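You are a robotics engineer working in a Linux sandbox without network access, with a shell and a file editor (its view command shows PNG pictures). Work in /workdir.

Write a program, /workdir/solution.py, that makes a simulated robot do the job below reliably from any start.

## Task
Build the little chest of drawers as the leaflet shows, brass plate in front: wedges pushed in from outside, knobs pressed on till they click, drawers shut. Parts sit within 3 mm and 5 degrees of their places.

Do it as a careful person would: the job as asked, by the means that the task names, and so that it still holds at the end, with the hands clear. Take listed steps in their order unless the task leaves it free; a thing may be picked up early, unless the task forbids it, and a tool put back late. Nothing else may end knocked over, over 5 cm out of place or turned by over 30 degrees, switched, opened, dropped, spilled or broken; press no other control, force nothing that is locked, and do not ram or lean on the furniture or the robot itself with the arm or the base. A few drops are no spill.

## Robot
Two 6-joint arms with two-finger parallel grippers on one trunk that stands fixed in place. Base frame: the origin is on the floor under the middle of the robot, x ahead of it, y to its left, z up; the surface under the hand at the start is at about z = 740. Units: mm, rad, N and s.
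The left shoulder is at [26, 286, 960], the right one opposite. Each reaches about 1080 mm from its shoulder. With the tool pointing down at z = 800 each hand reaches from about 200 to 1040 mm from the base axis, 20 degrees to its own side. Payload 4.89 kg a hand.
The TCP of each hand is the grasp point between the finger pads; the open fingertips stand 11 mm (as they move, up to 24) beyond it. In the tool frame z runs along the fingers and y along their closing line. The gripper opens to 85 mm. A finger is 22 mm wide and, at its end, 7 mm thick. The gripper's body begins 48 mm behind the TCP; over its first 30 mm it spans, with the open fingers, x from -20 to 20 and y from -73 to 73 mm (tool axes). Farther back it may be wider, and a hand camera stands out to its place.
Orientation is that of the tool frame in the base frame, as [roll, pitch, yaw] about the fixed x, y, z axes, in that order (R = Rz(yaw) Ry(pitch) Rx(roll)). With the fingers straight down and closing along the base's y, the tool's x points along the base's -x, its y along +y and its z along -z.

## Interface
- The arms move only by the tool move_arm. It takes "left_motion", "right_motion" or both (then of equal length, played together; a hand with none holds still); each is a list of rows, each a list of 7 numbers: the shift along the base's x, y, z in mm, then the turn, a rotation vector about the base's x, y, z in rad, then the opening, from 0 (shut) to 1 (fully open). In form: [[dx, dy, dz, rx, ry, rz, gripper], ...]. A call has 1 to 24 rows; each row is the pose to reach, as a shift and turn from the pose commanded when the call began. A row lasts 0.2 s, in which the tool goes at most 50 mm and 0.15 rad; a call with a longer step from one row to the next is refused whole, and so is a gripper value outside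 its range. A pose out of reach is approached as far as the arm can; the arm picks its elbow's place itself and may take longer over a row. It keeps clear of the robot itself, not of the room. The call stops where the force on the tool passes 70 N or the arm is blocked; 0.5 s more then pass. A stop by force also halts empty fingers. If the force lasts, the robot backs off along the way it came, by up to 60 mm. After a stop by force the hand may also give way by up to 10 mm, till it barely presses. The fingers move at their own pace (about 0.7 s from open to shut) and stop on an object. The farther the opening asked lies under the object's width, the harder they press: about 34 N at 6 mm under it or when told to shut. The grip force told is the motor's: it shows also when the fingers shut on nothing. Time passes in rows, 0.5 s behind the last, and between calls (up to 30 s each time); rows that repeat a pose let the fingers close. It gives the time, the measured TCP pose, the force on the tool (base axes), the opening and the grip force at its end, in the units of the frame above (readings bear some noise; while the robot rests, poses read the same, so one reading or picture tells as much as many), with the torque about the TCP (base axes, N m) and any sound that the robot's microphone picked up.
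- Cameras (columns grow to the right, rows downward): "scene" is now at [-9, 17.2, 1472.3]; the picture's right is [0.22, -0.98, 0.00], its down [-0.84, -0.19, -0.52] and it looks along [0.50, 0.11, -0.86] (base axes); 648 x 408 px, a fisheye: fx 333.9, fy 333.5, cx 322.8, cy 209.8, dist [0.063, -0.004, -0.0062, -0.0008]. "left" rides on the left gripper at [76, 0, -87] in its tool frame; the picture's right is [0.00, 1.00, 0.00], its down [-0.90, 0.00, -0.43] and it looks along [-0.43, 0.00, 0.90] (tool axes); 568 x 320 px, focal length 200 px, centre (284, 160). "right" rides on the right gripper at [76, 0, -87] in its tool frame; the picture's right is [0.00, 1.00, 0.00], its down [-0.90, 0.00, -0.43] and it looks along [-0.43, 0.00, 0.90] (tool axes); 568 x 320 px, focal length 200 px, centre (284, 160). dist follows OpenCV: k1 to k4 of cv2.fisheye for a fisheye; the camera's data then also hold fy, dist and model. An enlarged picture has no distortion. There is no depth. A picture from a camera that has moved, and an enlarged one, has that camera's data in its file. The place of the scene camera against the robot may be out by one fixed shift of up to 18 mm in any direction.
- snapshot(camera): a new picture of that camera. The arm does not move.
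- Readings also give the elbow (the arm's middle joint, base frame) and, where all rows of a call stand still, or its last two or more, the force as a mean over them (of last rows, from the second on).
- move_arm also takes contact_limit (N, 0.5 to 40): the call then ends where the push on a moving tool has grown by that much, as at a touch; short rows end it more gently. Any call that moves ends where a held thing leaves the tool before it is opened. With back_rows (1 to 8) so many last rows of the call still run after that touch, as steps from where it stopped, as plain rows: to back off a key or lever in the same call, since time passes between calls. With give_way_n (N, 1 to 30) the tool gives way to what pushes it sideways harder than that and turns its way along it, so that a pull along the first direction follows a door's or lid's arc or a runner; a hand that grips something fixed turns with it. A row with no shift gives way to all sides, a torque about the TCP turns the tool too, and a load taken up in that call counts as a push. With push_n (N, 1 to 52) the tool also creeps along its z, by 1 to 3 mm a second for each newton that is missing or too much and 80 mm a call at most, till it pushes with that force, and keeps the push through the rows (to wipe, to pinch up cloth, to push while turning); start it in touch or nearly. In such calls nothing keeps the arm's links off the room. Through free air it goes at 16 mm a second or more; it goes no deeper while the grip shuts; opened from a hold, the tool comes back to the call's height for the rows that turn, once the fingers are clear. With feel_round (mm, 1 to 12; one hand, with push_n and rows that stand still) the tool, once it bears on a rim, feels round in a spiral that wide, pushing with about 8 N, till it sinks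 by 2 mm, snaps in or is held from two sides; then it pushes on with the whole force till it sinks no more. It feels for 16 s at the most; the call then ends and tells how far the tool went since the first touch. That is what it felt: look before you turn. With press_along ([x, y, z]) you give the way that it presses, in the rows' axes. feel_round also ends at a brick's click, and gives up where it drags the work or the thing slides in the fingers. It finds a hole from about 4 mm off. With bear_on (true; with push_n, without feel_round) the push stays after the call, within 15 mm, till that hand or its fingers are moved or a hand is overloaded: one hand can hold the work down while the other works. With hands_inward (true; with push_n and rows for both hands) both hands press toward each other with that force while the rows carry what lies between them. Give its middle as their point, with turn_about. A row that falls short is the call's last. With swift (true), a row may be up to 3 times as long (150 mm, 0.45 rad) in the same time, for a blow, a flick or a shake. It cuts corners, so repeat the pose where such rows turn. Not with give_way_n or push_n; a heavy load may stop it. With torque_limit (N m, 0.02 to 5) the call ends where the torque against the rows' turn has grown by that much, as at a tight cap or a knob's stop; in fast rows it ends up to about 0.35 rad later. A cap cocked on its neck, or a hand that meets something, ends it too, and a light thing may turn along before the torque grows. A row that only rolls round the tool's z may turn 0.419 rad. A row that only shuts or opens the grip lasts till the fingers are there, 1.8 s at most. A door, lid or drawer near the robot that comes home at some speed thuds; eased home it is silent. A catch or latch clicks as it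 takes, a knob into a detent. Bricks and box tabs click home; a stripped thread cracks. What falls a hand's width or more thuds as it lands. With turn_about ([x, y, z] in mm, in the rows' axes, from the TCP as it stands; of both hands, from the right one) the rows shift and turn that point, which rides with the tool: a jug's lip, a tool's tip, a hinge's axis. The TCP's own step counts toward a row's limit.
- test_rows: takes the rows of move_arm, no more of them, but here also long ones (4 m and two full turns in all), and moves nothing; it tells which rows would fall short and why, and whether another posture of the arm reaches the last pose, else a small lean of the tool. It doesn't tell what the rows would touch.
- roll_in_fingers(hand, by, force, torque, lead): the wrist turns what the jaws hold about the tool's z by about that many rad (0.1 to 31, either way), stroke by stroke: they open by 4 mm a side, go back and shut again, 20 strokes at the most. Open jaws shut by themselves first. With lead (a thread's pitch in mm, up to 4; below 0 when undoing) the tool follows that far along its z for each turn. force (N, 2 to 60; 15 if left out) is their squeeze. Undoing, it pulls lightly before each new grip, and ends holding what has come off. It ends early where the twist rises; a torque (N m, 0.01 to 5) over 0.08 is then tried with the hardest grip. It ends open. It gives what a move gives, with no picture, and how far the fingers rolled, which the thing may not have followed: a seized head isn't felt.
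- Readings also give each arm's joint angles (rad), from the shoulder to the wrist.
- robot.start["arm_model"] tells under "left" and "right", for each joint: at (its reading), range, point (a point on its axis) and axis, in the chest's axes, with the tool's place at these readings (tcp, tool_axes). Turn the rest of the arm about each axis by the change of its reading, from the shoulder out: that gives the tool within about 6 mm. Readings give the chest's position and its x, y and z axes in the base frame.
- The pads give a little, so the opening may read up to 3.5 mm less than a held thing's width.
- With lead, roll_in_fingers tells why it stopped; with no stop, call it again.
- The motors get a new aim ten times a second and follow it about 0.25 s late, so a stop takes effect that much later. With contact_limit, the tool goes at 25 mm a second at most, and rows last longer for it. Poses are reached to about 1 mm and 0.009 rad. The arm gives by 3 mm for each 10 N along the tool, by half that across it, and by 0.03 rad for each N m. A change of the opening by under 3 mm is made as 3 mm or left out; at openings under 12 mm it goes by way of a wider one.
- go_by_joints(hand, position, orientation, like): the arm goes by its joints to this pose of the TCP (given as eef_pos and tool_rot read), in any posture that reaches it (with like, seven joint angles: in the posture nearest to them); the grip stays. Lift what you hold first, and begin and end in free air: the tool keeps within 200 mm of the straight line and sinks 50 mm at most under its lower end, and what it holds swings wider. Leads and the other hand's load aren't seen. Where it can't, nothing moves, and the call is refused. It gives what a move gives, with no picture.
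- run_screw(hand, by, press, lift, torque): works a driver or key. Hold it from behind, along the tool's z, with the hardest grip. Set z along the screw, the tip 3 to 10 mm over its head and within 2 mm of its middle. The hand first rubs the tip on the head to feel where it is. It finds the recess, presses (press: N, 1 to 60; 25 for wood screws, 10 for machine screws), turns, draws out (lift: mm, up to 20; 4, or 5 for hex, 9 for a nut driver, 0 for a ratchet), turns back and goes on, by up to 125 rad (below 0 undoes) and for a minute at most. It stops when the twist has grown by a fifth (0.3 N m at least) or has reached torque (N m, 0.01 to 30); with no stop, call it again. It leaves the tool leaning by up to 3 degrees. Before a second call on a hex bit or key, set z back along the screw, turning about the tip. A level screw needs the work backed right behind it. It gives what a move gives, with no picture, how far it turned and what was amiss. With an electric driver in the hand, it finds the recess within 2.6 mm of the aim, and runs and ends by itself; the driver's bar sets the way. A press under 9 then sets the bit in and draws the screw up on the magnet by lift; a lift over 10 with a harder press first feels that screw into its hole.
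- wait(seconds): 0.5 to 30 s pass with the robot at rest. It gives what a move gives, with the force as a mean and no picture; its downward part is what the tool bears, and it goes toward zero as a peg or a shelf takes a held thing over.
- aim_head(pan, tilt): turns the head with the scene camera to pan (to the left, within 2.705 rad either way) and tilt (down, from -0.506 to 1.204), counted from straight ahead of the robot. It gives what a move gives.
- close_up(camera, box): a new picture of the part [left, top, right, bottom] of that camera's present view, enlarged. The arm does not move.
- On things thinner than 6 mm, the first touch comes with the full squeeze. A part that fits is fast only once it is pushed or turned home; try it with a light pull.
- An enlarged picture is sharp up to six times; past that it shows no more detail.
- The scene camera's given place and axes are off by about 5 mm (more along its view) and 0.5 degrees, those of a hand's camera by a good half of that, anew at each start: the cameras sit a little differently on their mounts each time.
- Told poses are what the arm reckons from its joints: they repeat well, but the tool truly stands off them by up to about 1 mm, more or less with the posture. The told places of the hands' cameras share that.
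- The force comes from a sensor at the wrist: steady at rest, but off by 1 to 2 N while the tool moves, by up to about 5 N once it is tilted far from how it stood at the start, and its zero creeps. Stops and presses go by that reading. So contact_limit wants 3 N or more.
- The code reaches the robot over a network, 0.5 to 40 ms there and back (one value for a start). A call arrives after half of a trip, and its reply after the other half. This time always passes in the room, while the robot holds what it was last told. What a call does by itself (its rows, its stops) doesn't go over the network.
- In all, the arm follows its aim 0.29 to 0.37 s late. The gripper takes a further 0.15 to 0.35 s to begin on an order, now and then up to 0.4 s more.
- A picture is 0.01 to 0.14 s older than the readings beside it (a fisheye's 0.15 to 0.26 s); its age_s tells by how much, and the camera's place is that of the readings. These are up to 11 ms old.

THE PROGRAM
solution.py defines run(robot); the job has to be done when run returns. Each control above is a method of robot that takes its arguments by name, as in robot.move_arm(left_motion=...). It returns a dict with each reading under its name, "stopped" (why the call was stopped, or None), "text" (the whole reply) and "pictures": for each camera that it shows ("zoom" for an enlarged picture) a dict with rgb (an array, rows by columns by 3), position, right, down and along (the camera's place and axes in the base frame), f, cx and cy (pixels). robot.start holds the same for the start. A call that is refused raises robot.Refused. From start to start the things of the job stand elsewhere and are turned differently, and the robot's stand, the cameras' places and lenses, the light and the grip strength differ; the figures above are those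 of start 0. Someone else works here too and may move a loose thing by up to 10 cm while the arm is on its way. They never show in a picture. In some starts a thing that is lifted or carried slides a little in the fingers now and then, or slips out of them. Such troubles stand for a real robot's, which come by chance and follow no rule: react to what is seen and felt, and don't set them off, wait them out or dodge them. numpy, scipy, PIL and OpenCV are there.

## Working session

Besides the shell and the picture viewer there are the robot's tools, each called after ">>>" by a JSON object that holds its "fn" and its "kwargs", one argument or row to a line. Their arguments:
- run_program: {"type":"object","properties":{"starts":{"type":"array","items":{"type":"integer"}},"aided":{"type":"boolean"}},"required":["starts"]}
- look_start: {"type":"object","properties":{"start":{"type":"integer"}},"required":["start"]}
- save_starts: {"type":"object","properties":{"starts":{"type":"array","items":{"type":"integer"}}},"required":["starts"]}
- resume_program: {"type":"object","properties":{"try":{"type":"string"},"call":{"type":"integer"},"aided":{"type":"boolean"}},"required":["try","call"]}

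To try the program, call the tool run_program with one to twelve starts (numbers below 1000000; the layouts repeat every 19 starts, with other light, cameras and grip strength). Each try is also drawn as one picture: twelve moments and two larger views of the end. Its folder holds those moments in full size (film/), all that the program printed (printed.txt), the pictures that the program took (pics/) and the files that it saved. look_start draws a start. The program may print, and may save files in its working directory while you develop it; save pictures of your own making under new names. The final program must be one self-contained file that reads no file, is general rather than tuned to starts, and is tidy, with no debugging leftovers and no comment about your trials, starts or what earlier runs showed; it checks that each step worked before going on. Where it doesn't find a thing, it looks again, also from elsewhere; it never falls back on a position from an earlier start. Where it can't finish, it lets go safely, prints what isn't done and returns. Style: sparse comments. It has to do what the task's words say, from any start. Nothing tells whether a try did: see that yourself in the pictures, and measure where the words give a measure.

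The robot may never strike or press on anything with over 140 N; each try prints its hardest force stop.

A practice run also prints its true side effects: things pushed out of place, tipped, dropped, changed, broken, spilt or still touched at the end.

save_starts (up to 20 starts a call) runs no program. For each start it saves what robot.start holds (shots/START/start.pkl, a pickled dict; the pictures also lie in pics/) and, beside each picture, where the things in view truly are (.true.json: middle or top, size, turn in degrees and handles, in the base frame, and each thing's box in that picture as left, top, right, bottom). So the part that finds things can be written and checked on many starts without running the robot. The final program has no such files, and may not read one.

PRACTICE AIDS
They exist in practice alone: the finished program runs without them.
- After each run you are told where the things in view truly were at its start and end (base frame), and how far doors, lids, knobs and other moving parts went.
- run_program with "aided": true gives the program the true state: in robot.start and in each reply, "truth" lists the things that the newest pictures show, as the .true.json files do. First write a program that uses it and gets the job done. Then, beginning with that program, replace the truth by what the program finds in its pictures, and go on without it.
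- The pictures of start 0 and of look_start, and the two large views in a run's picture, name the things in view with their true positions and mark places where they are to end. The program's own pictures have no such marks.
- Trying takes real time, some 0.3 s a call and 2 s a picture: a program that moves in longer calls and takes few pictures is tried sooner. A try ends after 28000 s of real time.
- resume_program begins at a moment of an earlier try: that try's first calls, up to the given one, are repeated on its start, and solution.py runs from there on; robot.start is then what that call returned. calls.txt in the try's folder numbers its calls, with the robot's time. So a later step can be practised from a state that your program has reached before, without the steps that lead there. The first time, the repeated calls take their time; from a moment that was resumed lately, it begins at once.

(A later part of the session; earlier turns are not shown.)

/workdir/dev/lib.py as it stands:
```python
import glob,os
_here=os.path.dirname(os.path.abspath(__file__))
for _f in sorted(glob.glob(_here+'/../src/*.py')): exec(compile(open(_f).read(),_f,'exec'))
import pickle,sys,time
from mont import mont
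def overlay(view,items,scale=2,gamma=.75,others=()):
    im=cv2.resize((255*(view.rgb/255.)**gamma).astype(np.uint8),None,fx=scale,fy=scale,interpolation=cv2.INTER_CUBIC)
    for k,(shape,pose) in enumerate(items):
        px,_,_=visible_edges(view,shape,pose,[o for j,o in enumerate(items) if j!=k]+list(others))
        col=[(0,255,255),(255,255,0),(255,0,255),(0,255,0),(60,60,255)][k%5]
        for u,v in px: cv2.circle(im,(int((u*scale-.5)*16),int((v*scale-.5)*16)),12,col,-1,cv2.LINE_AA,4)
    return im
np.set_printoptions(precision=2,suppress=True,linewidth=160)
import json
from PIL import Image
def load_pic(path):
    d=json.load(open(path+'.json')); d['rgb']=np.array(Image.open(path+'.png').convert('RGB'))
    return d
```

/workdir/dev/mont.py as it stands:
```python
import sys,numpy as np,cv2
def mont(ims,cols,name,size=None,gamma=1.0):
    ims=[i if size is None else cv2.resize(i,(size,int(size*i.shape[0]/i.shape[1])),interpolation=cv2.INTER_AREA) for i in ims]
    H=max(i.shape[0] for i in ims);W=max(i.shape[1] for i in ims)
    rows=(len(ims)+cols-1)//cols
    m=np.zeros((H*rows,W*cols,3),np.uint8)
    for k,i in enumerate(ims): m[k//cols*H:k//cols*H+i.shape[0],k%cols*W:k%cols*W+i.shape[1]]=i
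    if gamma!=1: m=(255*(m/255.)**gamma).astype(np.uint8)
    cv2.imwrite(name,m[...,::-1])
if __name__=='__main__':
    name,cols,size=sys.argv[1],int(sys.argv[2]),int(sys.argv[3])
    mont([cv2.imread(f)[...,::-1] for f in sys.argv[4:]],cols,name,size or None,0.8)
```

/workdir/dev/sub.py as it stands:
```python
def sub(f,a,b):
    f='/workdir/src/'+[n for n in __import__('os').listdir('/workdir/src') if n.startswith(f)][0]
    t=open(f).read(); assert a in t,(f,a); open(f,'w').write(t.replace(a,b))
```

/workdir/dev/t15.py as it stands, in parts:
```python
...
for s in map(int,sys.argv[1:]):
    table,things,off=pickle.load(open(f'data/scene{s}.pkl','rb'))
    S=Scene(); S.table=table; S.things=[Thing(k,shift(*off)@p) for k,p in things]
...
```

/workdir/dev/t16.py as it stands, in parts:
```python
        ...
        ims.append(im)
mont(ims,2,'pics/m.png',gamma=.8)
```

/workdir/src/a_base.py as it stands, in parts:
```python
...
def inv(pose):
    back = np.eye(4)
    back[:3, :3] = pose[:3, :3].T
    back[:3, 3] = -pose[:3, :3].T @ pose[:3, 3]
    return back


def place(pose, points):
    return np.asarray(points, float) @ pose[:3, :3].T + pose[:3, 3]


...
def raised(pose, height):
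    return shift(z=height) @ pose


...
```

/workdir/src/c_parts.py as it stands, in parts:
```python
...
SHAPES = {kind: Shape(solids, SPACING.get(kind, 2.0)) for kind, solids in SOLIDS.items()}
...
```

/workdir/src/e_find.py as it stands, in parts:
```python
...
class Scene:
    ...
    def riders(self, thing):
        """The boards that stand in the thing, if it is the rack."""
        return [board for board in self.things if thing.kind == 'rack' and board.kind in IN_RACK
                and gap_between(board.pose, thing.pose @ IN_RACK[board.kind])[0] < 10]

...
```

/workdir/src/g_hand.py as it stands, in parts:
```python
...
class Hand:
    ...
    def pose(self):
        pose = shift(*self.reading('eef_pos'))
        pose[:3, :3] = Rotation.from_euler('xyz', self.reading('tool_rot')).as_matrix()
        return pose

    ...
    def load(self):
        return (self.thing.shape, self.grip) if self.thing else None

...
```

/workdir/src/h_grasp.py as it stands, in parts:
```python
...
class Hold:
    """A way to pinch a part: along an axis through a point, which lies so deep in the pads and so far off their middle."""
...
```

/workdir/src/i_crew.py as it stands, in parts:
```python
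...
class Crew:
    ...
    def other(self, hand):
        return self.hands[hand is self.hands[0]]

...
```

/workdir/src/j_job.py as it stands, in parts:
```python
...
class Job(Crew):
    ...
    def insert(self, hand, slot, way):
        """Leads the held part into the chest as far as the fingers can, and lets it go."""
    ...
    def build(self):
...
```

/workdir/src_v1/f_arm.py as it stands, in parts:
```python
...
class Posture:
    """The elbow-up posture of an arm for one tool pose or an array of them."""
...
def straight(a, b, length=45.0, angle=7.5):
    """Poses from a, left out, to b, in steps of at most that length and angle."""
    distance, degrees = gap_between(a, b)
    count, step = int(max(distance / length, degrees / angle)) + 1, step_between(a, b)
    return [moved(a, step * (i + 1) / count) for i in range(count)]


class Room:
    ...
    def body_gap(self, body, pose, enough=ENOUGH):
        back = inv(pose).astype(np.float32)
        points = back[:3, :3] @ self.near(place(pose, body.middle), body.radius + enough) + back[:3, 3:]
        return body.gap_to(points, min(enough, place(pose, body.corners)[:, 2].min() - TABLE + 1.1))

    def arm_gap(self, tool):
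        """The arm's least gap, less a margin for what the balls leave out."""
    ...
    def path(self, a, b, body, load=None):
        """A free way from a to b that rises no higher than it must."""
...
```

```bash
cd /workdir; sed -i "s/if 'contact_limit' in o and fn\[1\]=='feel_in' and abs/if 'contact_limit' in o and fn[1]=='feel_in' and len(rows)>1 and np.allclose(rows[-1],rows[-2]) and abs/" dev/fake.py
(python3 dev/fake.py 13 0 1 2 3 4 5 6 7 8 > /tmp/f1.txt 2>&1 &) ; python3 dev/fake.py 9 10 11 12 14 15 16 17 18 > /tmp/f2.txt 2>&1; sleep 20; cat /tmp/f1.txt /tmp/f2.txt | cut -c1-700
```

```text
===== 13
    site 5.96 []
    site at [644. 140. 758.] -69.62
The chest is built.
cal4 cal4 plint:l0.2 | left :l0.5 w15 | right:l0.1 w18 | parti:l0.2 w17 | back:l0.7 w29 | cover:l0.1 w23 | wedge:l0.4 w22 s20 p10 | wedge:r0.3 w30 s20 p10 | shelf:l0.5 w14 p42 | shelf:l0.5 w15 p42 | drawe:l0.2 w15 p42 | drawe:l0.2 w15 p42 | drawe:l0.2 w10 p42 | drawe:l0.2 w13 p42 | knob:r1.4 w21 s0 | knob:r1.4 w17 s0 | knob:r1.4 w25 s0 | knob:r1.4 w23 s0
rows 2629 calls 321 cpu 24
===== 0
    site 9.38 ['wedge']
    site at [512.  20. 758.] -94.13
      NO STEADY
Setback: no free way for the left hand
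      AT call 574 Failed path:160 < route:57 < travel:60 < grasp:262 < take:286 < fetch:46 < mount:178
Setback: no free way for the left hand
      AT call 575 Failed path:160 < route:57 < travel:60 < grasp:262 < take:286 < fetch:46 < mount:178
Setback: no free way for the right hand
      AT call 575 Failed path:160 < route:57 < travel:60 < grasp:262 < take:286 < fetch:46 < mount:178
Setback: no free way for the left hand
      AT call 575 Failed path:160 < route:57 < travel:60 < grasp:262 < take:286 < fetch:46 < mount:178
Setback: no free way for the right hand
      AT call 575 Failed path:160 < route:57 < travel:60 < grasp:262 < take:286 < fetch:46 < mount:178
      rearrange drawer 5.31 4.26 8.33
      rearrange drawer 5.31 4.35 9.97
      rearrange drawer 5.31 inf None
      rearrange drawer 5.31 inf None
      rearrange drawer 5.31 4.28 8.37
      rearrange drawer 5.31 4.26 9.09
      rearrange drawer 5.31 inf None
      rearrange drawer 5.31 inf None
Setback: there is no way to take the drawer
      AT call 575 Failed fetch:44 < mount:178
Setback: Non-positive determinant (left-handed or null coordinate frame) in rotation matrix 0: [[0. 0. 0.]
 [0. 0. 0.]
 [0. 0. 0.]].
      AT call 575 ValueError scipy.spatial.transform._rotation.Rotation.from_matrix:1143 < step_between:59 < offset:21 < shortfall:25 < <genexpr>:142 < lodged:142 < mount:171
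Setback: Non-positive determinant (left-handed or null coordinate frame) in rotation matrix 0: [[0. 0. 0.]
 [0. 0. 0.]
 [0. 0. 0.]].
      AT call 575 ValueError scipy.spatial.transform._rotation.Rotation.from_matrix:1143 < step_between:59 < offset:21 < shortfall:25 < <genexpr>:142 < lodged:142 < mount:171
Not done: drawer, drawer, knob, knob, knob, knob
cal4 cal4 wedge:l0.0 plint:l0.0 | left :l0.0 w20 | right:l0.0 w19 | parti:l0.0 w16 | back:l0.1 w14 | cover:r0.1 w19 | wedge:r0.7 w5 p10 | wedge:r0.9 w27 s20 p10 | shelf:r0.5 w15 p42 | shelf:l0.5 w16 p42 | drawe:l0.2 w18 p42 | drawe:l0.3 w17 p42 | drawe:l0.3 | drawe:l2.3 | drawe:r2.6 | drawe:l4.3 | drawe:r4.6 | | |
rows 1712 calls 212 cpu 27
===== 1
    site 7.63 []
    site at [692. 200. 758.] -69.96
The chest is built.
cal4 cal4 plint:l0.4 | left :l0.7 w14 | right:l0.2 w13 | parti:l0.3 w15 | back:l1.1 w21 | cover:l0.2 w20 | wedge:l0.5 w20 s20 p10 | wedge:l1.1 w8 s48 p10 | shelf:l0.5 w13 p42 | shelf:r0.5 w15 p42 | drawe:l0.2 w13 p42 | drawe:l0.2 w13 p42 | drawe:l0.2 w10 p42 | drawe:l0.2 w11 p42 | knob:r1.4 w21 s0 | knob:r1.4 w16 s0 | knob:r1.4 w23 s0 | knob:r1.4 w22 s0
rows 2754 calls 326 cpu 25
===== 2
    site 6.6 []
    site at [716. 248. 758.] -77.84
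The chest is built.
cal4 cal4 plint:l1.2 | left :l1.3 w9 | right:l0.2 w12 | parti:l0.5 w11 | back:l0.9 w20 | cover:l0.1 w16 | wedge:l1.7 w17 s35 p10 | wedge:l2.2 w9 s48 p10 | shelf:l0.5 w12 p42 | shelf:l0.5 w12 p42 | drawe:l0.2 w12 p42 | drawe:l0.2 w13 p42 | drawe:l0.2 w9 p42 | drawe:l0.2 w12 p42 | knob:l1.4 w10 s20 | knob:r1.4 w19 s0 | knob:l1.4 w11 s20 | knob:r1.4 w24 s0
rows 2795 calls 333 cpu 26
===== 3
    site 6.24 []
    site at [668. 224. 758.] -85.09
      rearrange wedge inf 0.26 1.51
The chest is built.
cal4 cal4 plint:l0.0 | left :l0.6 w15 | right:l0.2 w16 | parti:l0.3 w16 | back:l2.4 w28 | cover:l0.1 w21 | wedge:l0.3 w19 s20 p10 | wedge:r1.5 wedge:r0.3 w30 s20 p10 | shelf:l0.5 w13 p42 | shelf:l0.5 w17 p42 | drawe:l0.2 w13 p42 | drawe:l0.2 w15 p42 | drawe:l0.2 w9 p42 | drawe:l0.2 w14 p42 | knob:r1.4 w19 s0 | knob:r1.4 w19 s0 | knob:r1.4 w23 s0 | knob:r1.4 w24 s0
rows 2665 calls 330 cpu 31
===== 4
    site 11.87 ['drawer']
    site at [680. -40. 758.] -137.64
      rearrange wedge inf 0.12 1.44
      rearrange knob inf 1.24 None
      rearrange knob inf 1.24 1.81
The chest is built.
cal4 cal4 drawe:l0.0 plint:r0.3 | left :l0.3 w21 | right:l0.1 w26 | parti:l0.2 w21 | back:l0.4 w4 | cover:l0.1 w15 | wedge:l4.9 w9 s20 p10 | wedge:r1.4 wedge:r0.1 w27 s20 p10 | shelf:l0.5 w16 p42 | shelf:r0.6 w11 p42 | drawe:l0.2 w19 p42 | drawe:l0.2 w24 p42 | drawe:l0.2 w7 p42 | drawe:l0.2 w12 p42 | knob:l1.5 w15 s0 | knob:l1.5 w21 s0 | knob:l1.5 w20 s0 | knob:r1.8 knob:l1.3 w21 s0
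rows 2824 calls 350 cpu 104
===== 5
    site 6.74 ['drawer']
    site at [668.  56. 758.] -70.87
The chest is built.
cal4 cal4 drawe:l0.1 plint:l0.1 | left :l0.4 w18 | right:l0.2 w14 | parti:l0.2 w17 | back:l1.0 w29 | cover:l0.1 w24 | wedge:l0.6 w25 s20 p10 | wedge:r0.9 w28 s20 p10 | shelf:r0.5 w18 p42 | shelf:l0.6 w15 p42 | drawe:l0.2 w16 p42 | drawe:l0.2 w15 p42 | drawe:l0.2 w11 p42 | drawe:l0.2 w13 p42 | knob:r1.4 w21 s0 | knob:r1.4 w17 s0 | knob:r1.4 w24 s0 | knob:r1.4 w22 s0
rows 2730 calls 326 cpu 24
===== 6
    site 6.44 []
    site at [692.  20. 758.] -70.27
      rearrange rack 5.27 1.54 3.37
      NO STEADY
The chest is built.
cal4 cal4 plint:r0.1 | left :l1.2 w13 | right:l0.7 w13 | parti:l0.8 w12 | rack:l3.4 back:r1.6 w29 | cover:l0.1 w20 | wedge:r0.7 w5 p10 | wedge:r0.7 w27 s20 p10 | shelf:r0.5 w20 p42 | shelf:l0.5 w13 p42 | drawe:r0.2 w21 p42 | drawe:l0.2 w17 p42 | drawe:l0.2 w11 p42 | drawe:l0.2 w12 p42 | knob:r1.4 w22 s0 | knob:r1.4 w15 s0 | knob:r1.4 w22 s0 | knob:r1.4 w20 s0
rows 2668 calls 318 cpu 41
===== 7
    site 7.99 []
    site at [644.  32. 758.] -107.11
The chest is built.
cal4 cal4 plint:r0.1 | left :l0.2 w23 | right:r0.3 w21 | parti:l0.2 w26 | back:r1.4 w25 | cover:l0.2 w22 | wedge:l1.3 w26 s20 p10 | wedge:r1.0 w25 s20 p10 | shelf:l0.5 w18 p42 | shelf:r0.5 w13 p42 | drawe:l0.2 w20 p42 | drawe:l0.2 w20 p42 | drawe:l0.2 w10 p42 | drawe:l0.3 w12 p42 | knob:r1.4 w19 s0 | knob:r1.4 w16 s0 | knob:r1.4 w20 s0 | knob:r1.4 w18 s0
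rows 2615 calls 314 cpu 25
===== 8
    site 6.77 []
    site at [656. 128. 758.] -130.26
The chest is built.
cal4 cal4 plint:l0.0 | left :l0.9 w22 | right:l0.2 w28 | parti:l0.4 w24 | back:l2.0 w3 | cover:l0.1 w14 | wedge:l1.1 w21 s20 p10 | wedge:r0.4 w29 s20 p10 | shelf:l0.5 w13 p42 | shelf:l0.6 w19 p42 | drawe:l0.2 w16 p42 | drawe:l0.2 w19 p42 | drawe:l0.2 w7 p42 | drawe:l0.2 w10 p42 | knob:l1.5 w13 s0 | knob:l1.5 w19 s0 | knob:l1.5 w18 s0 | knob:l1.5 w21 s0
rows 2643 calls 318 cpu 20
===== 9
    site 5.71 []
    site at [680. 212. 758.] -70.17
The chest is built.
cal4 cal4 plint:l0.7 | left :l1.6 w11 | right:l0.2 w15 | parti:l0.4 w14 | back:l0.4 w22 | cover:l0.1 w21 | wedge:l0.4 w20 s20 p10 | wedge:r0.7 w28 s20 p10 | shelf:l0.5 w13 p42 | shelf:r0.5 w15 p42 | drawe:l0.2 w14 p42 | drawe:l0.2 w14 p42 | drawe:l0.2 w11 p42 | drawe:l0.2 w12 p42 | knob:r1.4 w21 s0 | knob:r1.4 w18 s0 | knob:r1.4 w24 s0 | knob:r1.4 w23 s0
rows 2635 calls 318 cpu 24
===== 10
    site 2.58 []
    site at [668. 116. 758.] -77.33
      rearrange rack inf 0.87 1.33
The chest is built.
cal4 cal4 plint:l0.4 | left :l0.4 w15 | right:l0.3 w17 | parti:l0.3 w16 | rack:l1.3 back:l0.9 w31 | cover:l0.1 w24 | wedge:l0.5 w23 s20 p10 | wedge:r0.3 w27 s20 p10 | shelf:l0.5 w14 p42 | shelf:r0.5 w14 p42 | drawe:l0.2 w16 p42 | drawe:l0.2 w17 p42 | drawe:l0.2 w9 p42 | drawe:l0.2 w14 p42 | knob:r1.4 w24 s0 | knob:r1.4 w18 s0 | knob:r1.4 w25 s0 | knob:l2.0 w15 s20
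rows 2636 calls 324 cpu 35
===== 11
    site 6.57 []
    site at [728. 128. 758.] -122.55
The chest is built.
cal4 cal4 plint:l0.0 | left :l1.7 w16 | right:l0.3 w20 | parti:l0.6 w15 | back:l1.6 w1 | cover:l0.1 w10 | wedge:l1.1 w15 s20 p10 | wedge:r0.5 w27 s20 p10 | shelf:l0.5 w12 p42 | shelf:l0.5 w17 p42 | drawe:l0.2 w13 p42 | drawe:l0.2 w17 p42 | drawe:l0.2 w7 p42 | drawe:l0.2 w12 p42 | knob:l1.5 w11 s20 | knob:r1.5 w14 s0 | knob:l1.6 w17 s20 | knob:r1.5 w15 s0
rows 2632 calls 320 cpu 23
===== 12
    site 4.79 []
    site at [728. -40. 758.] -137.34
      rearrange rack 4.89 1.66 3.71
The chest is built.
cal4 cal4 plint:r0.1 | left :l2.0 w22 | right:l0.7 w26 | parti:l1.1 w20 | rack:l3.7 back:l1.7 w3 | cover:r0.2 w19 | wedge:r3.4 w14 s20 p10 | wedge:r3.3 w15 s20 p10 | shelf:l0.6 w14 p42 | shelf:r0.7 w10 p42 | drawe:l0.2 w17 p42 | drawe:l0.2 w23 p42 | drawe:l0.2 w7 p42 | drawe:l0.2 w12 p42 | knob:r1.5 w9 s0 | knob:r1.5 w9 s0 | knob:r1.5 w8 s20 | knob:l1.5 w20 s0
rows 2841 calls 333 cpu 41
===== 14
    site 5.14 []
    site at [500.  56. 758.] -93.57
      NO STEADY
Setback: no free way for the left hand
      AT call 1551 Failed path:160 < route:57 < travel:60 < grasp:262 < take:286 < fetch:46 < mount:178
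Setback: no free way for the left hand
      AT call 1552 Failed path:160 < route:57 < travel:60 < grasp:262 < take:286 < fetch:46 < mount:178
      rearrange shelf 4.45 0.48 4.6
Setback: no free way for the left hand
      AT call 1552 Failed path:160 < route:57 < travel:60 < grasp:262 < take:286 < fetch:46 < mount:178
      rearrange shelf 6.45 0.48 None
Setback: there is no way to take the shelf
      AT call 1552 Failed fetch:44 < mount:178
numpy/linalg/_linalg.py:2828: RuntimeWarning: overflow encountered in multiply
  s = (x.conj() * x).real
/workdir/dev/../src/e_find.py:157: RuntimeWarning: overflow encountered in matmul
  one.pose = change @ one.pose
/workdir/dev/../src/h_grasp.py:82: RuntimeWarning: invalid value encountered in matmul
  picks = Posture(hand.shoulder, (thing.pose @ np.array(ALIKE[kind]))[:, None] @ hold.grips[usable])
/workdir/dev/../src/a_base.py:42: RuntimeWarning: invalid value encountered in matmul
  back[:3, 3] = -pose[:3, :3].T @ pose[:3, 3]
/workdir/dev/../src/e_find.py:155: RuntimeWarning: invalid value encountered in matmul
  change = pose @ inv(thing.pose)
/workdir/dev/../src/e_find.py:157: RuntimeWarning: invalid value encountered in matmul
  one.pose = change @ one.pose
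      rearrange shelf inf 0.89 None
Setback: there is no way to take the shelf
      AT call 1552 Failed fetch:44 < mount:178
numpy/linalg/_linalg.py:2431: RuntimeWarning: invalid value encountered in det
  r = _umath_linalg.det(a, signature=signature)
Setback: SVD did not converge
      AT call 1552 LinAlgError _raise_linalgerror_svd_nonconvergence:172 < svd:1862 < scipy.spatial.transform._rotation.Rotation.from_matrix:1159 < step_between:59 < offset:21 < shortfall:25 < <genexpr>:142 < lodged:142 < mount:171
Setback: SVD did not converge
      AT call 1552 LinAlgError _raise_linalgerror_svd_nonconvergence:172 < svd:1862 < scipy.spatial.transform._rotation.Rotation.from_matrix:1159 < step_between:59 < offset:21 < shortfall:25 < <genexpr>:142 < lodged:142 < mount:171
Setback: SVD did not converge
      AT call 1552 LinAlgError _raise_linalgerror_svd_nonconvergence:172 < svd:1862 < scipy.spatial.transform._rotation.Rotation.from_matrix:1159 < step_between:59 < offset:21 < shortfall:25 < <genexpr>:142 < lodged:142 < mount:171
Not done: shelf, drawer, drawer, drawer, drawer, knob, knob, knob, knob
cal4 cal4 plint:r0.1 | left :l0.0 w18 | right:l0.0 w18 | parti:l0.0 w14 | back:l0.2 w12 | cover:r0.1 w18 | wedge:l0.3 w26 s20 p10 | wedge:l4.9 w17 p10 | shelf:l0.5 w11 p42 | shelf:l1.5 | shelf:l3.5 | shelf:l5.5 | | | | |
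rows 1246 calls 146 cpu 23
===== 15
    site 6.55 []
    site at [680. 236. 758.] -69.49
The chest is built.
cal4 cal4 plint:l0.8 | left :l0.4 w13 | right:l0.2 w12 | parti:l0.2 w13 | back:l1.1 w20 | cover:l0.1 w19 | wedge:l0.3 w19 s20 p10 | wedge:l0.6 w8 s48 p10 | shelf:l0.6 w12 p42 | shelf:r0.7 w16 p42 | drawe:l0.2 w12 p42 | drawe:l0.2 w12 p42 | drawe:l0.2 w10 p42 | drawe:l0.2 w11 p42 | knob:r1.4 w22 s0 | knob:r1.5 w18 s0 | knob:r1.5 w24 s0 | knob:r1.5 w24 s0
rows 2758 calls 328 cpu 24
===== 16
    site 6.59 []
    site at [704. 140. 758.] -70.11
      rearrange knob inf 5.66 None
      rearrange knob inf 1.24 None
/workdir/dev/../src/h_grasp.py:82: RuntimeWarning: overflow encountered in matmul
  picks = Posture(hand.shoulder, (thing.pose @ np.array(ALIKE[kind]))[:, None] @ hold.grips[usable])
/workdir/dev/../src/f_arm.py:42: RuntimeWarning: overflow encountered in multiply
  self.wrist = tools[..., :3, 3] - TOOL_LENGTH * along
/workdir/dev/../src/f_arm.py:42: RuntimeWarning: invalid value encountered in subtract
  self.wrist = tools[..., :3, 3] - TOOL_LENGTH * along
/workdir/dev/../src/h_grasp.py:84: RuntimeWarning: overflow encountered in matmul
  pick_costs[(picks.tools[..., 2, :3] @ hold.tips.T).min(-1) + picks.tools[..., 2, 3] < TABLE + 0.5] = np.inf
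/workdir/dev/../src/h_grasp.py:84: RuntimeWarning: invalid value encountered in add
  pick_costs[(picks.tools[..., 2, :3] @ hold.tips.T).min(-1) + picks.tools[..., 2, 3] < TABLE + 0.5] = np.inf
      rearrange knob inf inf None
      rearrange knob inf inf None
Setback: there is no way to take the knob
      AT call 2237 Failed fetch:44 < mount:178
Setback: SVD did not converge
      AT call 2240 LinAlgError _raise_linalgerror_svd_nonconvergence:172 < svd:1862 < scipy.spatial.transform._rotation.Rotation.from_matrix:1159 < step_between:59 < offset:21 < shortfall:25 < <genexpr>:142 < lodged:142 < mount:171
Setback: SVD did not converge
      AT call 2240 LinAlgError _raise_linalgerror_svd_nonconvergence:172 < svd:1862 < scipy.spatial.transform._rotation.Rotation.from_matrix:1159 < step_between:59 < offset:21 < shortfall:25 < <genexpr>:142 < lodged:142 < mount:171
Setback: SVD did not converge
      AT call 2240 LinAlgError _raise_linalgerror_svd_nonconvergence:172 < svd:1862 < scipy.spatial.transform._rotation.Rotation.from_matrix:1159 < step_between:59 < offset:21 < shortfall:25 < <genexpr>:142 < lodged:142 < mount:171
Setback: SVD did not converge
      AT call 2240 LinAlgError _raise_linalgerror_svd_nonconvergence:172 < svd:1862 < scipy.spatial.transform._rotation.Rotation.from_matrix:1159 < step_between:59 < offset:21 < shortfall:25 < <genexpr>:142 < lodged:142 < mount:171
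Setback: SVD did not converge
      AT call 2240 LinAlgError _raise_linalgerror_svd_nonconvergence:172 < svd:1862 < scipy.spatial.transform._rotation.Rotation.from_matrix:1159 < step_between:59 < offset:21 < shortfall:25 < <genexpr>:142 < lodged:142 < mount:171
Setback: SVD did not converge
      AT call 2240 LinAlgError _raise_linalgerror_svd_nonconvergence:172 < svd:1862 < scipy.spatial.transform._rotation.Rotation.from_matrix:1159 < step_between:59 < offset:21 < shortfall:25 < <genexpr>:142 < lodged:142 < mount:171
Setback: SVD did not converge
      AT call 2240 LinAlgError _raise_linalgerror_svd_nonconvergence:172 < svd:1862 < scipy.spatial.transform._rotation.Rotation.from_matrix:1159 < step_between:59 < offset:21 < shortfall:25 < <genexpr>:142 < lodged:142 < mount:171
Not done: knob
cal4 cal4 plint:l0.0 | left :l1.7 w10 | right:l0.4 w14 | parti:l0.8 w12 | back:l2.1 w26 | cover:l0.1 w22 | wedge:l0.4 w22 s20 p10 | wedge:l1.8 w9 s48 p10 | shelf:l0.5 w13 p42 | shelf:l0.5 w14 p42 | drawe:l0.2 w13 p42 | drawe:l0.2 w13 p42 | drawe:l0.2 w10 p42 | drawe:l0.2 w12 p42 | knob:r1.4 w22 s0 | knob:r1.4 w18 s0 | knob:r1.4 w22 s0 | | | | | | | |
rows 2624 calls 311 cpu 99
===== 17
    site 3.97 []
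    site at [752.  44. 758.] -122.6
      rearrange rack inf 1.45 2.3
The chest is built.
cal4 cal4 plint:l0.2 | left :l0.8 w17 | right:l0.4 w20 | parti:l0.5 w15 | rack:l2.3 back:l2.3 w3 | cover:l0.2 w12 | wedge:l0.7 w20 s20 p10 | wedge:r0.9 w24 s20 p10 | shelf:l0.6 w13 p42 | shelf:r0.5 w13 p42 | drawe:l0.2 w14 p42 | drawe:l0.2 w20 p42 | drawe:l0.2 w7 p42 | drawe:l1.1 w13 p42 | knob:l1.5 w12 s0 | knob:r1.5 w14 s0 | knob:l1.5 w17 s0 | knob:r1.5 w14 s0
rows 2674 calls 321 cpu 34
===== 18
    site 3.3 []
    site at [584.   8. 758.] -100.0
The chest is built.
cal4 cal4 plint:r0.4 | left :l0.0 w26 | right:l0.0 w27 | parti:l0.0 w25 | back:l0.1 w14 | cover:l0.2 w24 | wedge:r0.7 w9 s48 p10 | wedge:r1.7 w23 s20 p10 | shelf:r0.5 w16 p42 | shelf:l0.6 w18 p42 | drawe:l0.2 w19 p42 | drawe:l0.2 w20 p42 | drawe:l0.3 w7 p42 | drawe:r1.8 w8 p42 | knob:r1.3 w17 s0 | knob:r1.4 w15 s0 | knob:r1.5 w21 s0 | knob:r1.5 w21 s0
rows 2619 calls 318 cpu 25
```

```bash
cd /workdir; python3 - <<'EOF'
import sys; sys.path.insert(0,'dev')
from sub import sub
sub('e_','''        change = pose @ inv(thing.pose)
        for one in self.riders(thing) + [thing]:
            one.pose = change @ one.pose
''','''        for board in self.riders(thing):
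            board.pose = pose @ inv(thing.pose) @ board.pose
        thing.pose = pose
''')
EOF
cat > dev/t17.py <<'EOF'
from fake import *
import lib
def stop(job,tr):
    raise tr
lib.trace=stop
n=int(sys.argv[1]); r=Robot(n); j=r.job=Fake(r); j.n=n
try: j.build()
except Failed as e:
    tb=e.__traceback__
    while tb.tb_next: tb=tb.tb_next
    L=tb.tb_frame.f_locals
    print(e,j.steps[0][0],[(t.kind,t.pose[:3,3].round()) for t in j.scene.things])
    if 'body' in L:
        room,a,b,body=L['self'],L['a'],L['b'],L['body']
        print(a[:3,3],b[:3,3],Posture(room.hand.shoulder,b).tilt,Posture(room.hand.shoulder,b).roll,Posture(room.hand.shoulder,b).spare,L['ends'])
        for h in range(0,300,30): print(h,room.body_gap(body,raised(b,h)),room.arm_gap(raised(b,h)))
    else:
        for t in j.scene.things: print(t.kind,t.pose.round(2))
EOF
python3 dev/t17.py 0 & python3 dev/t17.py 14; wait; python3 dev/t17.py 16
```

```text
    site 9.38 ['wedge']
    site at [512.  20. 758.] -94.13
    site 5.14 []
    site at [500.  56. 758.] -93.57
      NO STEADY
      NO STEADY
Setback: no free way for the left hand
no free way for the left hand shelf [('leaflet', array([613., 154., 740.])), ('rack', array([442., 284., 761.])), ('knob block', array([ 625., -297.,  758.])), ('drawer', array([ 427., -111.,  740.])), ('drawer', array([276., -94., 740.])), ('drawer', array([ 367., -230.,  740.])), ('drawer', array([ 264., -196.,  740.])), ('shelf', array([ 278., -288.,  740.])), ('knob', array([ 618., -322.,  758.])), ('knob', array([ 599., -289.,  758.])), ('knob', array([ 670., -253.,  745.])), ('knob', array([ 674., -275.,  747.])), ('plinth', array([500.,  56., 758.]))]
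[396.59  94.52 843.44] [ 277.58 -325.5   806.47] 9.999999999999975 -155.45355515914562 102.62115552701778 11.81851859378554
0 20.0 11.81851859378554
30 20.0 14.703352319570357
60 20.0 2.3767122889665586
90 20.0 -2.525962955070696
120 20.0 -10.637813982447753
150 20.0 -10.456016965957929
180 20.0 -6.550726087503008
210 20.0 -31.194474131379792
240 20.0 -58.21958232957786
270 20.0 -77.41605839191593
Setback: no free way for the left hand
no free way for the left hand drawer [('leaflet', array([648.,  85., 740.])), ('rack', array([457., 245., 762.])), ('knob block', array([ 659., -246.,  758.])), ('drawer', array([ 289., -164.,  740.])), ('drawer', array([261.,   7., 740.])), ('knob', array([ 648., -270.,  758.])), ('knob', array([ 634., -235.,  758.])), ('knob', array([ 683., -257.,  758.])), ('knob', array([ 670., -221.,  758.])), ('plinth', array([512.,  20., 758.]))]
[404.36  -4.31 859.44] [ 252.5  -142.82  820.19] 14.999999999999996 -30.41236556783461 375.9111299517385 12.092158922595246
0 18.9936279296875 12.092158922595246
30 20.0 12.092158922595246
60 20.0 12.092158922595246
90 20.0 12.092158922595246
120 20.0 12.092158922595246
150 20.0 12.092158922595246
180 20.0 12.092158922595246
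210 20.0 12.092158922595246
240 20.0 12.092158922595246
270 20.0 12.092158922595246
    site 6.59 []
    site at [704. 140. 758.] -70.11
      rearrange knob inf 5.66 None
      rearrange knob inf 1.24 None
      rearrange knob inf 5.66 None
      rearrange knob inf inf None
Setback: there is no way to take the knob
there is no way to take the knob knob [('leaflet', array([ 818., -129.,  743.])), ('rack', array([918., 197., 761.])), ('knob block', array([ 599., -232.,  758.])), ('knob', array([ 548., -230.,  748.])), ('plinth', array([704., 140., 758.]))]
leaflet [[  -0.63    0.77    0.    818.39]
 [  -0.77   -0.63    0.   -129.23]
 [   0.      0.      1.    743.03]
 [   0.      0.      0.      1.  ]]
rack [[ -0.85   0.53   0.   917.63]
 [ -0.53  -0.85   0.   196.94]
 [  0.     0.     1.   761.5 ]
 [  0.     0.     0.     1.  ]]
knob block [[   0.62   -0.78    0.    599.09]
 [   0.78    0.62    0.   -231.85]
 [   0.      0.      1.    757.82]
 [   0.      0.      0.      1.  ]]
knob [[  -0.99   -0.      0.11  547.67]
 [   0.11   -0.      0.99 -230.05]
 [   0.      1.      0.    747.76]
 [   0.      0.      0.      1.  ]]
plinth [[  0.34   0.94   0.   704.  ]
 [ -0.94   0.34   0.   140.  ]
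 [  0.     0.     1.   758.  ]
 [  0.     0.     0.     1.  ]]
```

```bash
cd /workdir; python3 - <<'EOF'
import sys; sys.path.insert(0,'dev')
from sub import sub
sub('f_','''        for height, pull in itertools.product((0, 30, 60, 100, 150, 210, 280), (0, 90, 200)):
''','''        for need, height, pull in itertools.product((np.clip(ends - 1, 8, 14), 4), (0, 30, 60, 100, 150, 210, 280), (0, 90, 200)):
''')
sub('f_','''> min(14, max(ends, 8)) for pose''','''> need for pose''')
sub('f_','''min(ends - 1, 6) for pose in legs[0] + legs[1]):
                    return (straight(a, tops[0]) + middle + straight(tops[1], b))''','''min(ends - 1, need, 6) for pose in legs[0] + legs[1]):
                    return straight(a, tops[0]) + middle + straight(tops[1], b)''')
sub('h_','''(0, -2, 2, -4, 4, -6, 6), play=8)],''','''(0, -2, 2, -4, 4, -6, 6), play=8),
             Hold((0, 0, 5), Z, 26, (5, 3), (0, -3, 3, -6, 6), play=7, cost=1)],''')
sub('j_','''        for pusher, alone in ((hand, False), (hand, True), (self.other(hand), True)):
''','''        first = self.hands[int(way[0] < 0)] if way[0] else hand
        for pusher, alone in ((first, first is not hand), (first, True), (self.other(first), True)):
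''')
EOF
(python3 dev/fake.py 0 1 2 6 > /tmp/f1.txt 2>&1 &) ; python3 dev/fake.py 14 16 18 > /tmp/f2.txt 2>&1; sleep 5; cat /tmp/f1.txt /tmp/f2.txt | cut -c1-700
```

```text
Still running in the background as job /tmp/bash_jobs.1000/3c795f135543 (pid 4332).
```

```bash
cd /workdir; cat /tmp/f1.txt /tmp/f2.txt | cut -c1-500 | head -80; ps aux | grep fake | head
```

```text
===== 0
    site 9.38 ['wedge']
    site at [512.  20. 758.] -94.13
The chest is built.
cal4 cal4 wedge:l0.0 plint:l0.0 | left :l0.0 w20 | right:l0.0 w19 | parti:l0.0 w16 | back:l0.1 w14 | cover:r0.1 w19 | wedge:r0.7 w5 s20 p10 | wedge:r0.9 w28 s20 p10 | shelf:r0.5 w15 p42 | shelf:l0.5 w16 p42 | drawe:l0.2 w18 p42 | drawe:l0.3 w17 p42 | drawe:l0.3 w4 p42 | drawe:r2.6 w7 p42 | knob:r1.4 w15 s0 | knob:r1.4 w13 s0 | knob:r1.4 w20 s0 | knob:r1.4 w21 s0
rows 2681 calls 331 cpu 24
===== 1
    site 7.63 []
    site at [692. 200. 758.] -69.96
The chest is built.
cal4 cal4 plint:l0.4 | left :l0.7 w14 | right:l0.2 w13 | parti:l0.3 w15 | back:l1.1 w21 | cover:l0.2 w20 | wedge:l0.5 w20 s20 p10 | wedge:l1.1 w8 s20 p10 | shelf:l0.5 w13 p42 | shelf:r0.5 w15 p42 | drawe:l0.2 w13 p42 | drawe:l0.2 w13 p42 | drawe:l0.2 w10 p42 | drawe:l0.2 w11 p42 | knob:r1.4 w21 s0 | knob:r1.4 w16 s0 | knob:r1.4 w23 s0 | knob:r1.4 w22 s0
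rows 2764 calls 326 cpu 21
===== 2
    site 6.6 []
    site at [716. 248. 758.] -77.84
The chest is built.
cal4 cal4 plint:l1.2 | left :l1.3 w9 | right:l0.2 w12 | parti:l0.5 w11 | back:l0.9 w20 | cover:l0.1 w16 | wedge:l1.7 w17 s35 p10 | wedge:l2.2 w9 s20 p10 | shelf:l0.5 w12 p42 | shelf:l0.5 w12 p42 | drawe:l0.2 w12 p42 | drawe:l0.2 w13 p42 | drawe:l0.2 w9 p42 | drawe:l0.2 w12 p42 | knob:l1.4 w10 s20 | knob:r1.4 w19 s0 | knob:l1.4 w11 s20 | knob:r1.4 w24 s0
rows 2794 calls 332 cpu 24
===== 6
    site 6.44 []
    site at [692.  20. 758.] -70.27
      rearrange rack 5.27 1.54 3.36
The chest is built.
cal4 cal4 plint:r0.1 | left :l1.2 w13 | right:l0.7 w13 | parti:l0.8 w12 | rack:l3.4 back:r1.6 w29 | cover:l0.1 w20 | wedge:r0.7 w5 s20 p10 | wedge:r0.7 w27 s20 p10 | shelf:r0.5 w20 p42 | shelf:l0.5 w13 p42 | drawe:r0.2 w21 p42 | drawe:l0.2 w17 p42 | drawe:l0.2 w11 p42 | drawe:l0.2 w12 p42 | knob:r1.4 w22 s0 | knob:r1.4 w15 s0 | knob:r1.4 w22 s0 | knob:r1.4 w20 s0
rows 2784 calls 327 cpu 39
===== 14
    site 5.14 []
    site at [500.  56. 758.] -93.57
Setback: no free way for the left hand
      AT call 241 Failed path:160 < route:57 < travel:60 < grasp:262 < take:286 < fetch:46 < mount:179
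Setback: no free way for the left hand
      AT call 242 Failed path:160 < route:57 < travel:60 < grasp:262 < take:286 < fetch:46 < mount:179
      rearrange drawer 5.45 0.24 0.72
      rearrange knob inf 1.24 2.31
      rearrange knob inf 5.67 None
      rearrange knob inf 1.25 None
      rearrange knob inf 5.67 None
      rearrange knob inf inf None
Setback: there is no way to take the knob
      AT call 342 Failed fetch:44 < mount:179
      rearrange knob inf 5.67 None
      rearrange knob inf 1.25 None
      rearrange knob inf 5.67 None
      rearrange knob inf inf None
Setback: there is no way to take the knob
      AT call 345 Failed fetch:44 < mount:179
      rearrange knob inf 5.67 None
      rearrange knob inf 1.25 None
      rearrange knob inf 5.67 None
      rearrange knob inf inf None
Setback: there is no way to take the knob
      AT call 345 Failed fetch:44 < mount:179
      rearrange knob inf 5.67 None
      rearrange knob inf 1.25 None
      rearrange knob inf 5.67 None
      rearrange knob inf inf None
Setback: there is no way to take the knob
      AT call 345 Failed fetch:44 < mount:179
      rearrange knob inf 5.67 None
      rearrange knob inf 1.25 None
      rearrange knob inf 5.67 None
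      rearrange knob inf inf None
Setback: there is no way to take the knob
      AT call 345 Failed fetch:44 < mount:179
      rearrange knob inf 5.67 None
      rearrange knob inf 1.25 None
      rearrange knob inf 5.67 None
      rearrange knob inf inf None
Setback: there is no way to take the knob
      AT call 345 Failed fetch:44 < mount:179
      rearrange knob inf 5.67 None
      rearrange knob inf 1.25 None
      rearrange knob inf 5.67 None
      rearrange knob inf inf None
Setback: there is no way to take the knob
      AT call 345 Failed fetch:44 < mount:179
      rearrange knob inf 5.67 None
agent     4361  0.0  0.0   4320  2636 ?        S    19:24   0:00 grep fake
```

```bash
cd /workdir; kill -- -$(cat /tmp/bash_jobs.1000/3c795f135543/pid); cat > dev/t18.py <<'EOF'
from lib import *
ims=[]
for s in (4,10,12,14,16,18):
    table,things,off=pickle.load(open(f'data/scene{s}.pkl','rb'))
    c=[p for k,p in things if k=='knob block'][0][:3,3]
    im=np.zeros((500,500,3),np.uint8)
    for k,p in things:
        for q in place(p,SHAPES[k].points): cv2.circle(im,(int(250-(q[1]-c[1])*2.2),int(250-(q[0]-c[0])*2.2)),0,(255,255,255) if k!='knob' else (0,255,255),-1)
    cv2.putText(im,f'{s} {c.round()}',(10,30),0,.8,(255,255,0),2); ims.append(im)
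    print(s,[(p[:3,3].round(),p[2,2].round(2)) for k,p in things if k=='knob'])
mont(ims,3,'pics/m.png',500)
EOF
python3 dev/t18.py
```

```text
4 [(array([ 511., -233.,  758.]), np.float64(1.0)), (array([ 478., -214.,  758.]), np.float64(1.0)), (array([ 498., -181.,  758.]), np.float64(1.0)), (array([ 540., -169.,  745.]), np.float64(0.24))]
10 [(array([ 485., -315.,  758.]), np.float64(1.0)), (array([ 459., -287.,  758.]), np.float64(1.0)), (array([ 512., -289.,  758.]), np.float64(1.0)), (array([ 490., -238.,  746.]), np.float64(0.24))]
12 [(array([ 489., -388.,  758.]), np.float64(1.0)), (array([ 525., -374.,  758.]), np.float64(1.0)), (array([ 511., -339.,  758.]), np.float64(1.0)), (array([ 480., -328.,  746.]), np.float64(0.24))]
14 [(array([ 624., -311.,  758.]), np.float64(1.0)), (array([ 605., -278.,  758.]), np.float64(1.0)), (array([ 676., -242.,  745.]), np.float64(0.24)), (array([ 680., -264.,  747.]), np.float64(0.0))]
16 [(array([ 595., -250.,  758.]), np.float64(1.0)), (array([ 618., -220.,  758.]), np.float64(1.0)), (array([ 589., -196.,  758.]), np.float64(1.0)), (array([ 540., -221.,  748.]), np.float64(0.0))]
18 [(array([ 725., -312.,  758.]), np.float64(1.0)), (array([ 724., -274.,  758.]), np.float64(1.0)), (array([ 763., -312.,  758.]), np.float64(1.0)), (array([ 774., -238.,  745.]), np.float64(0.24))]
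```

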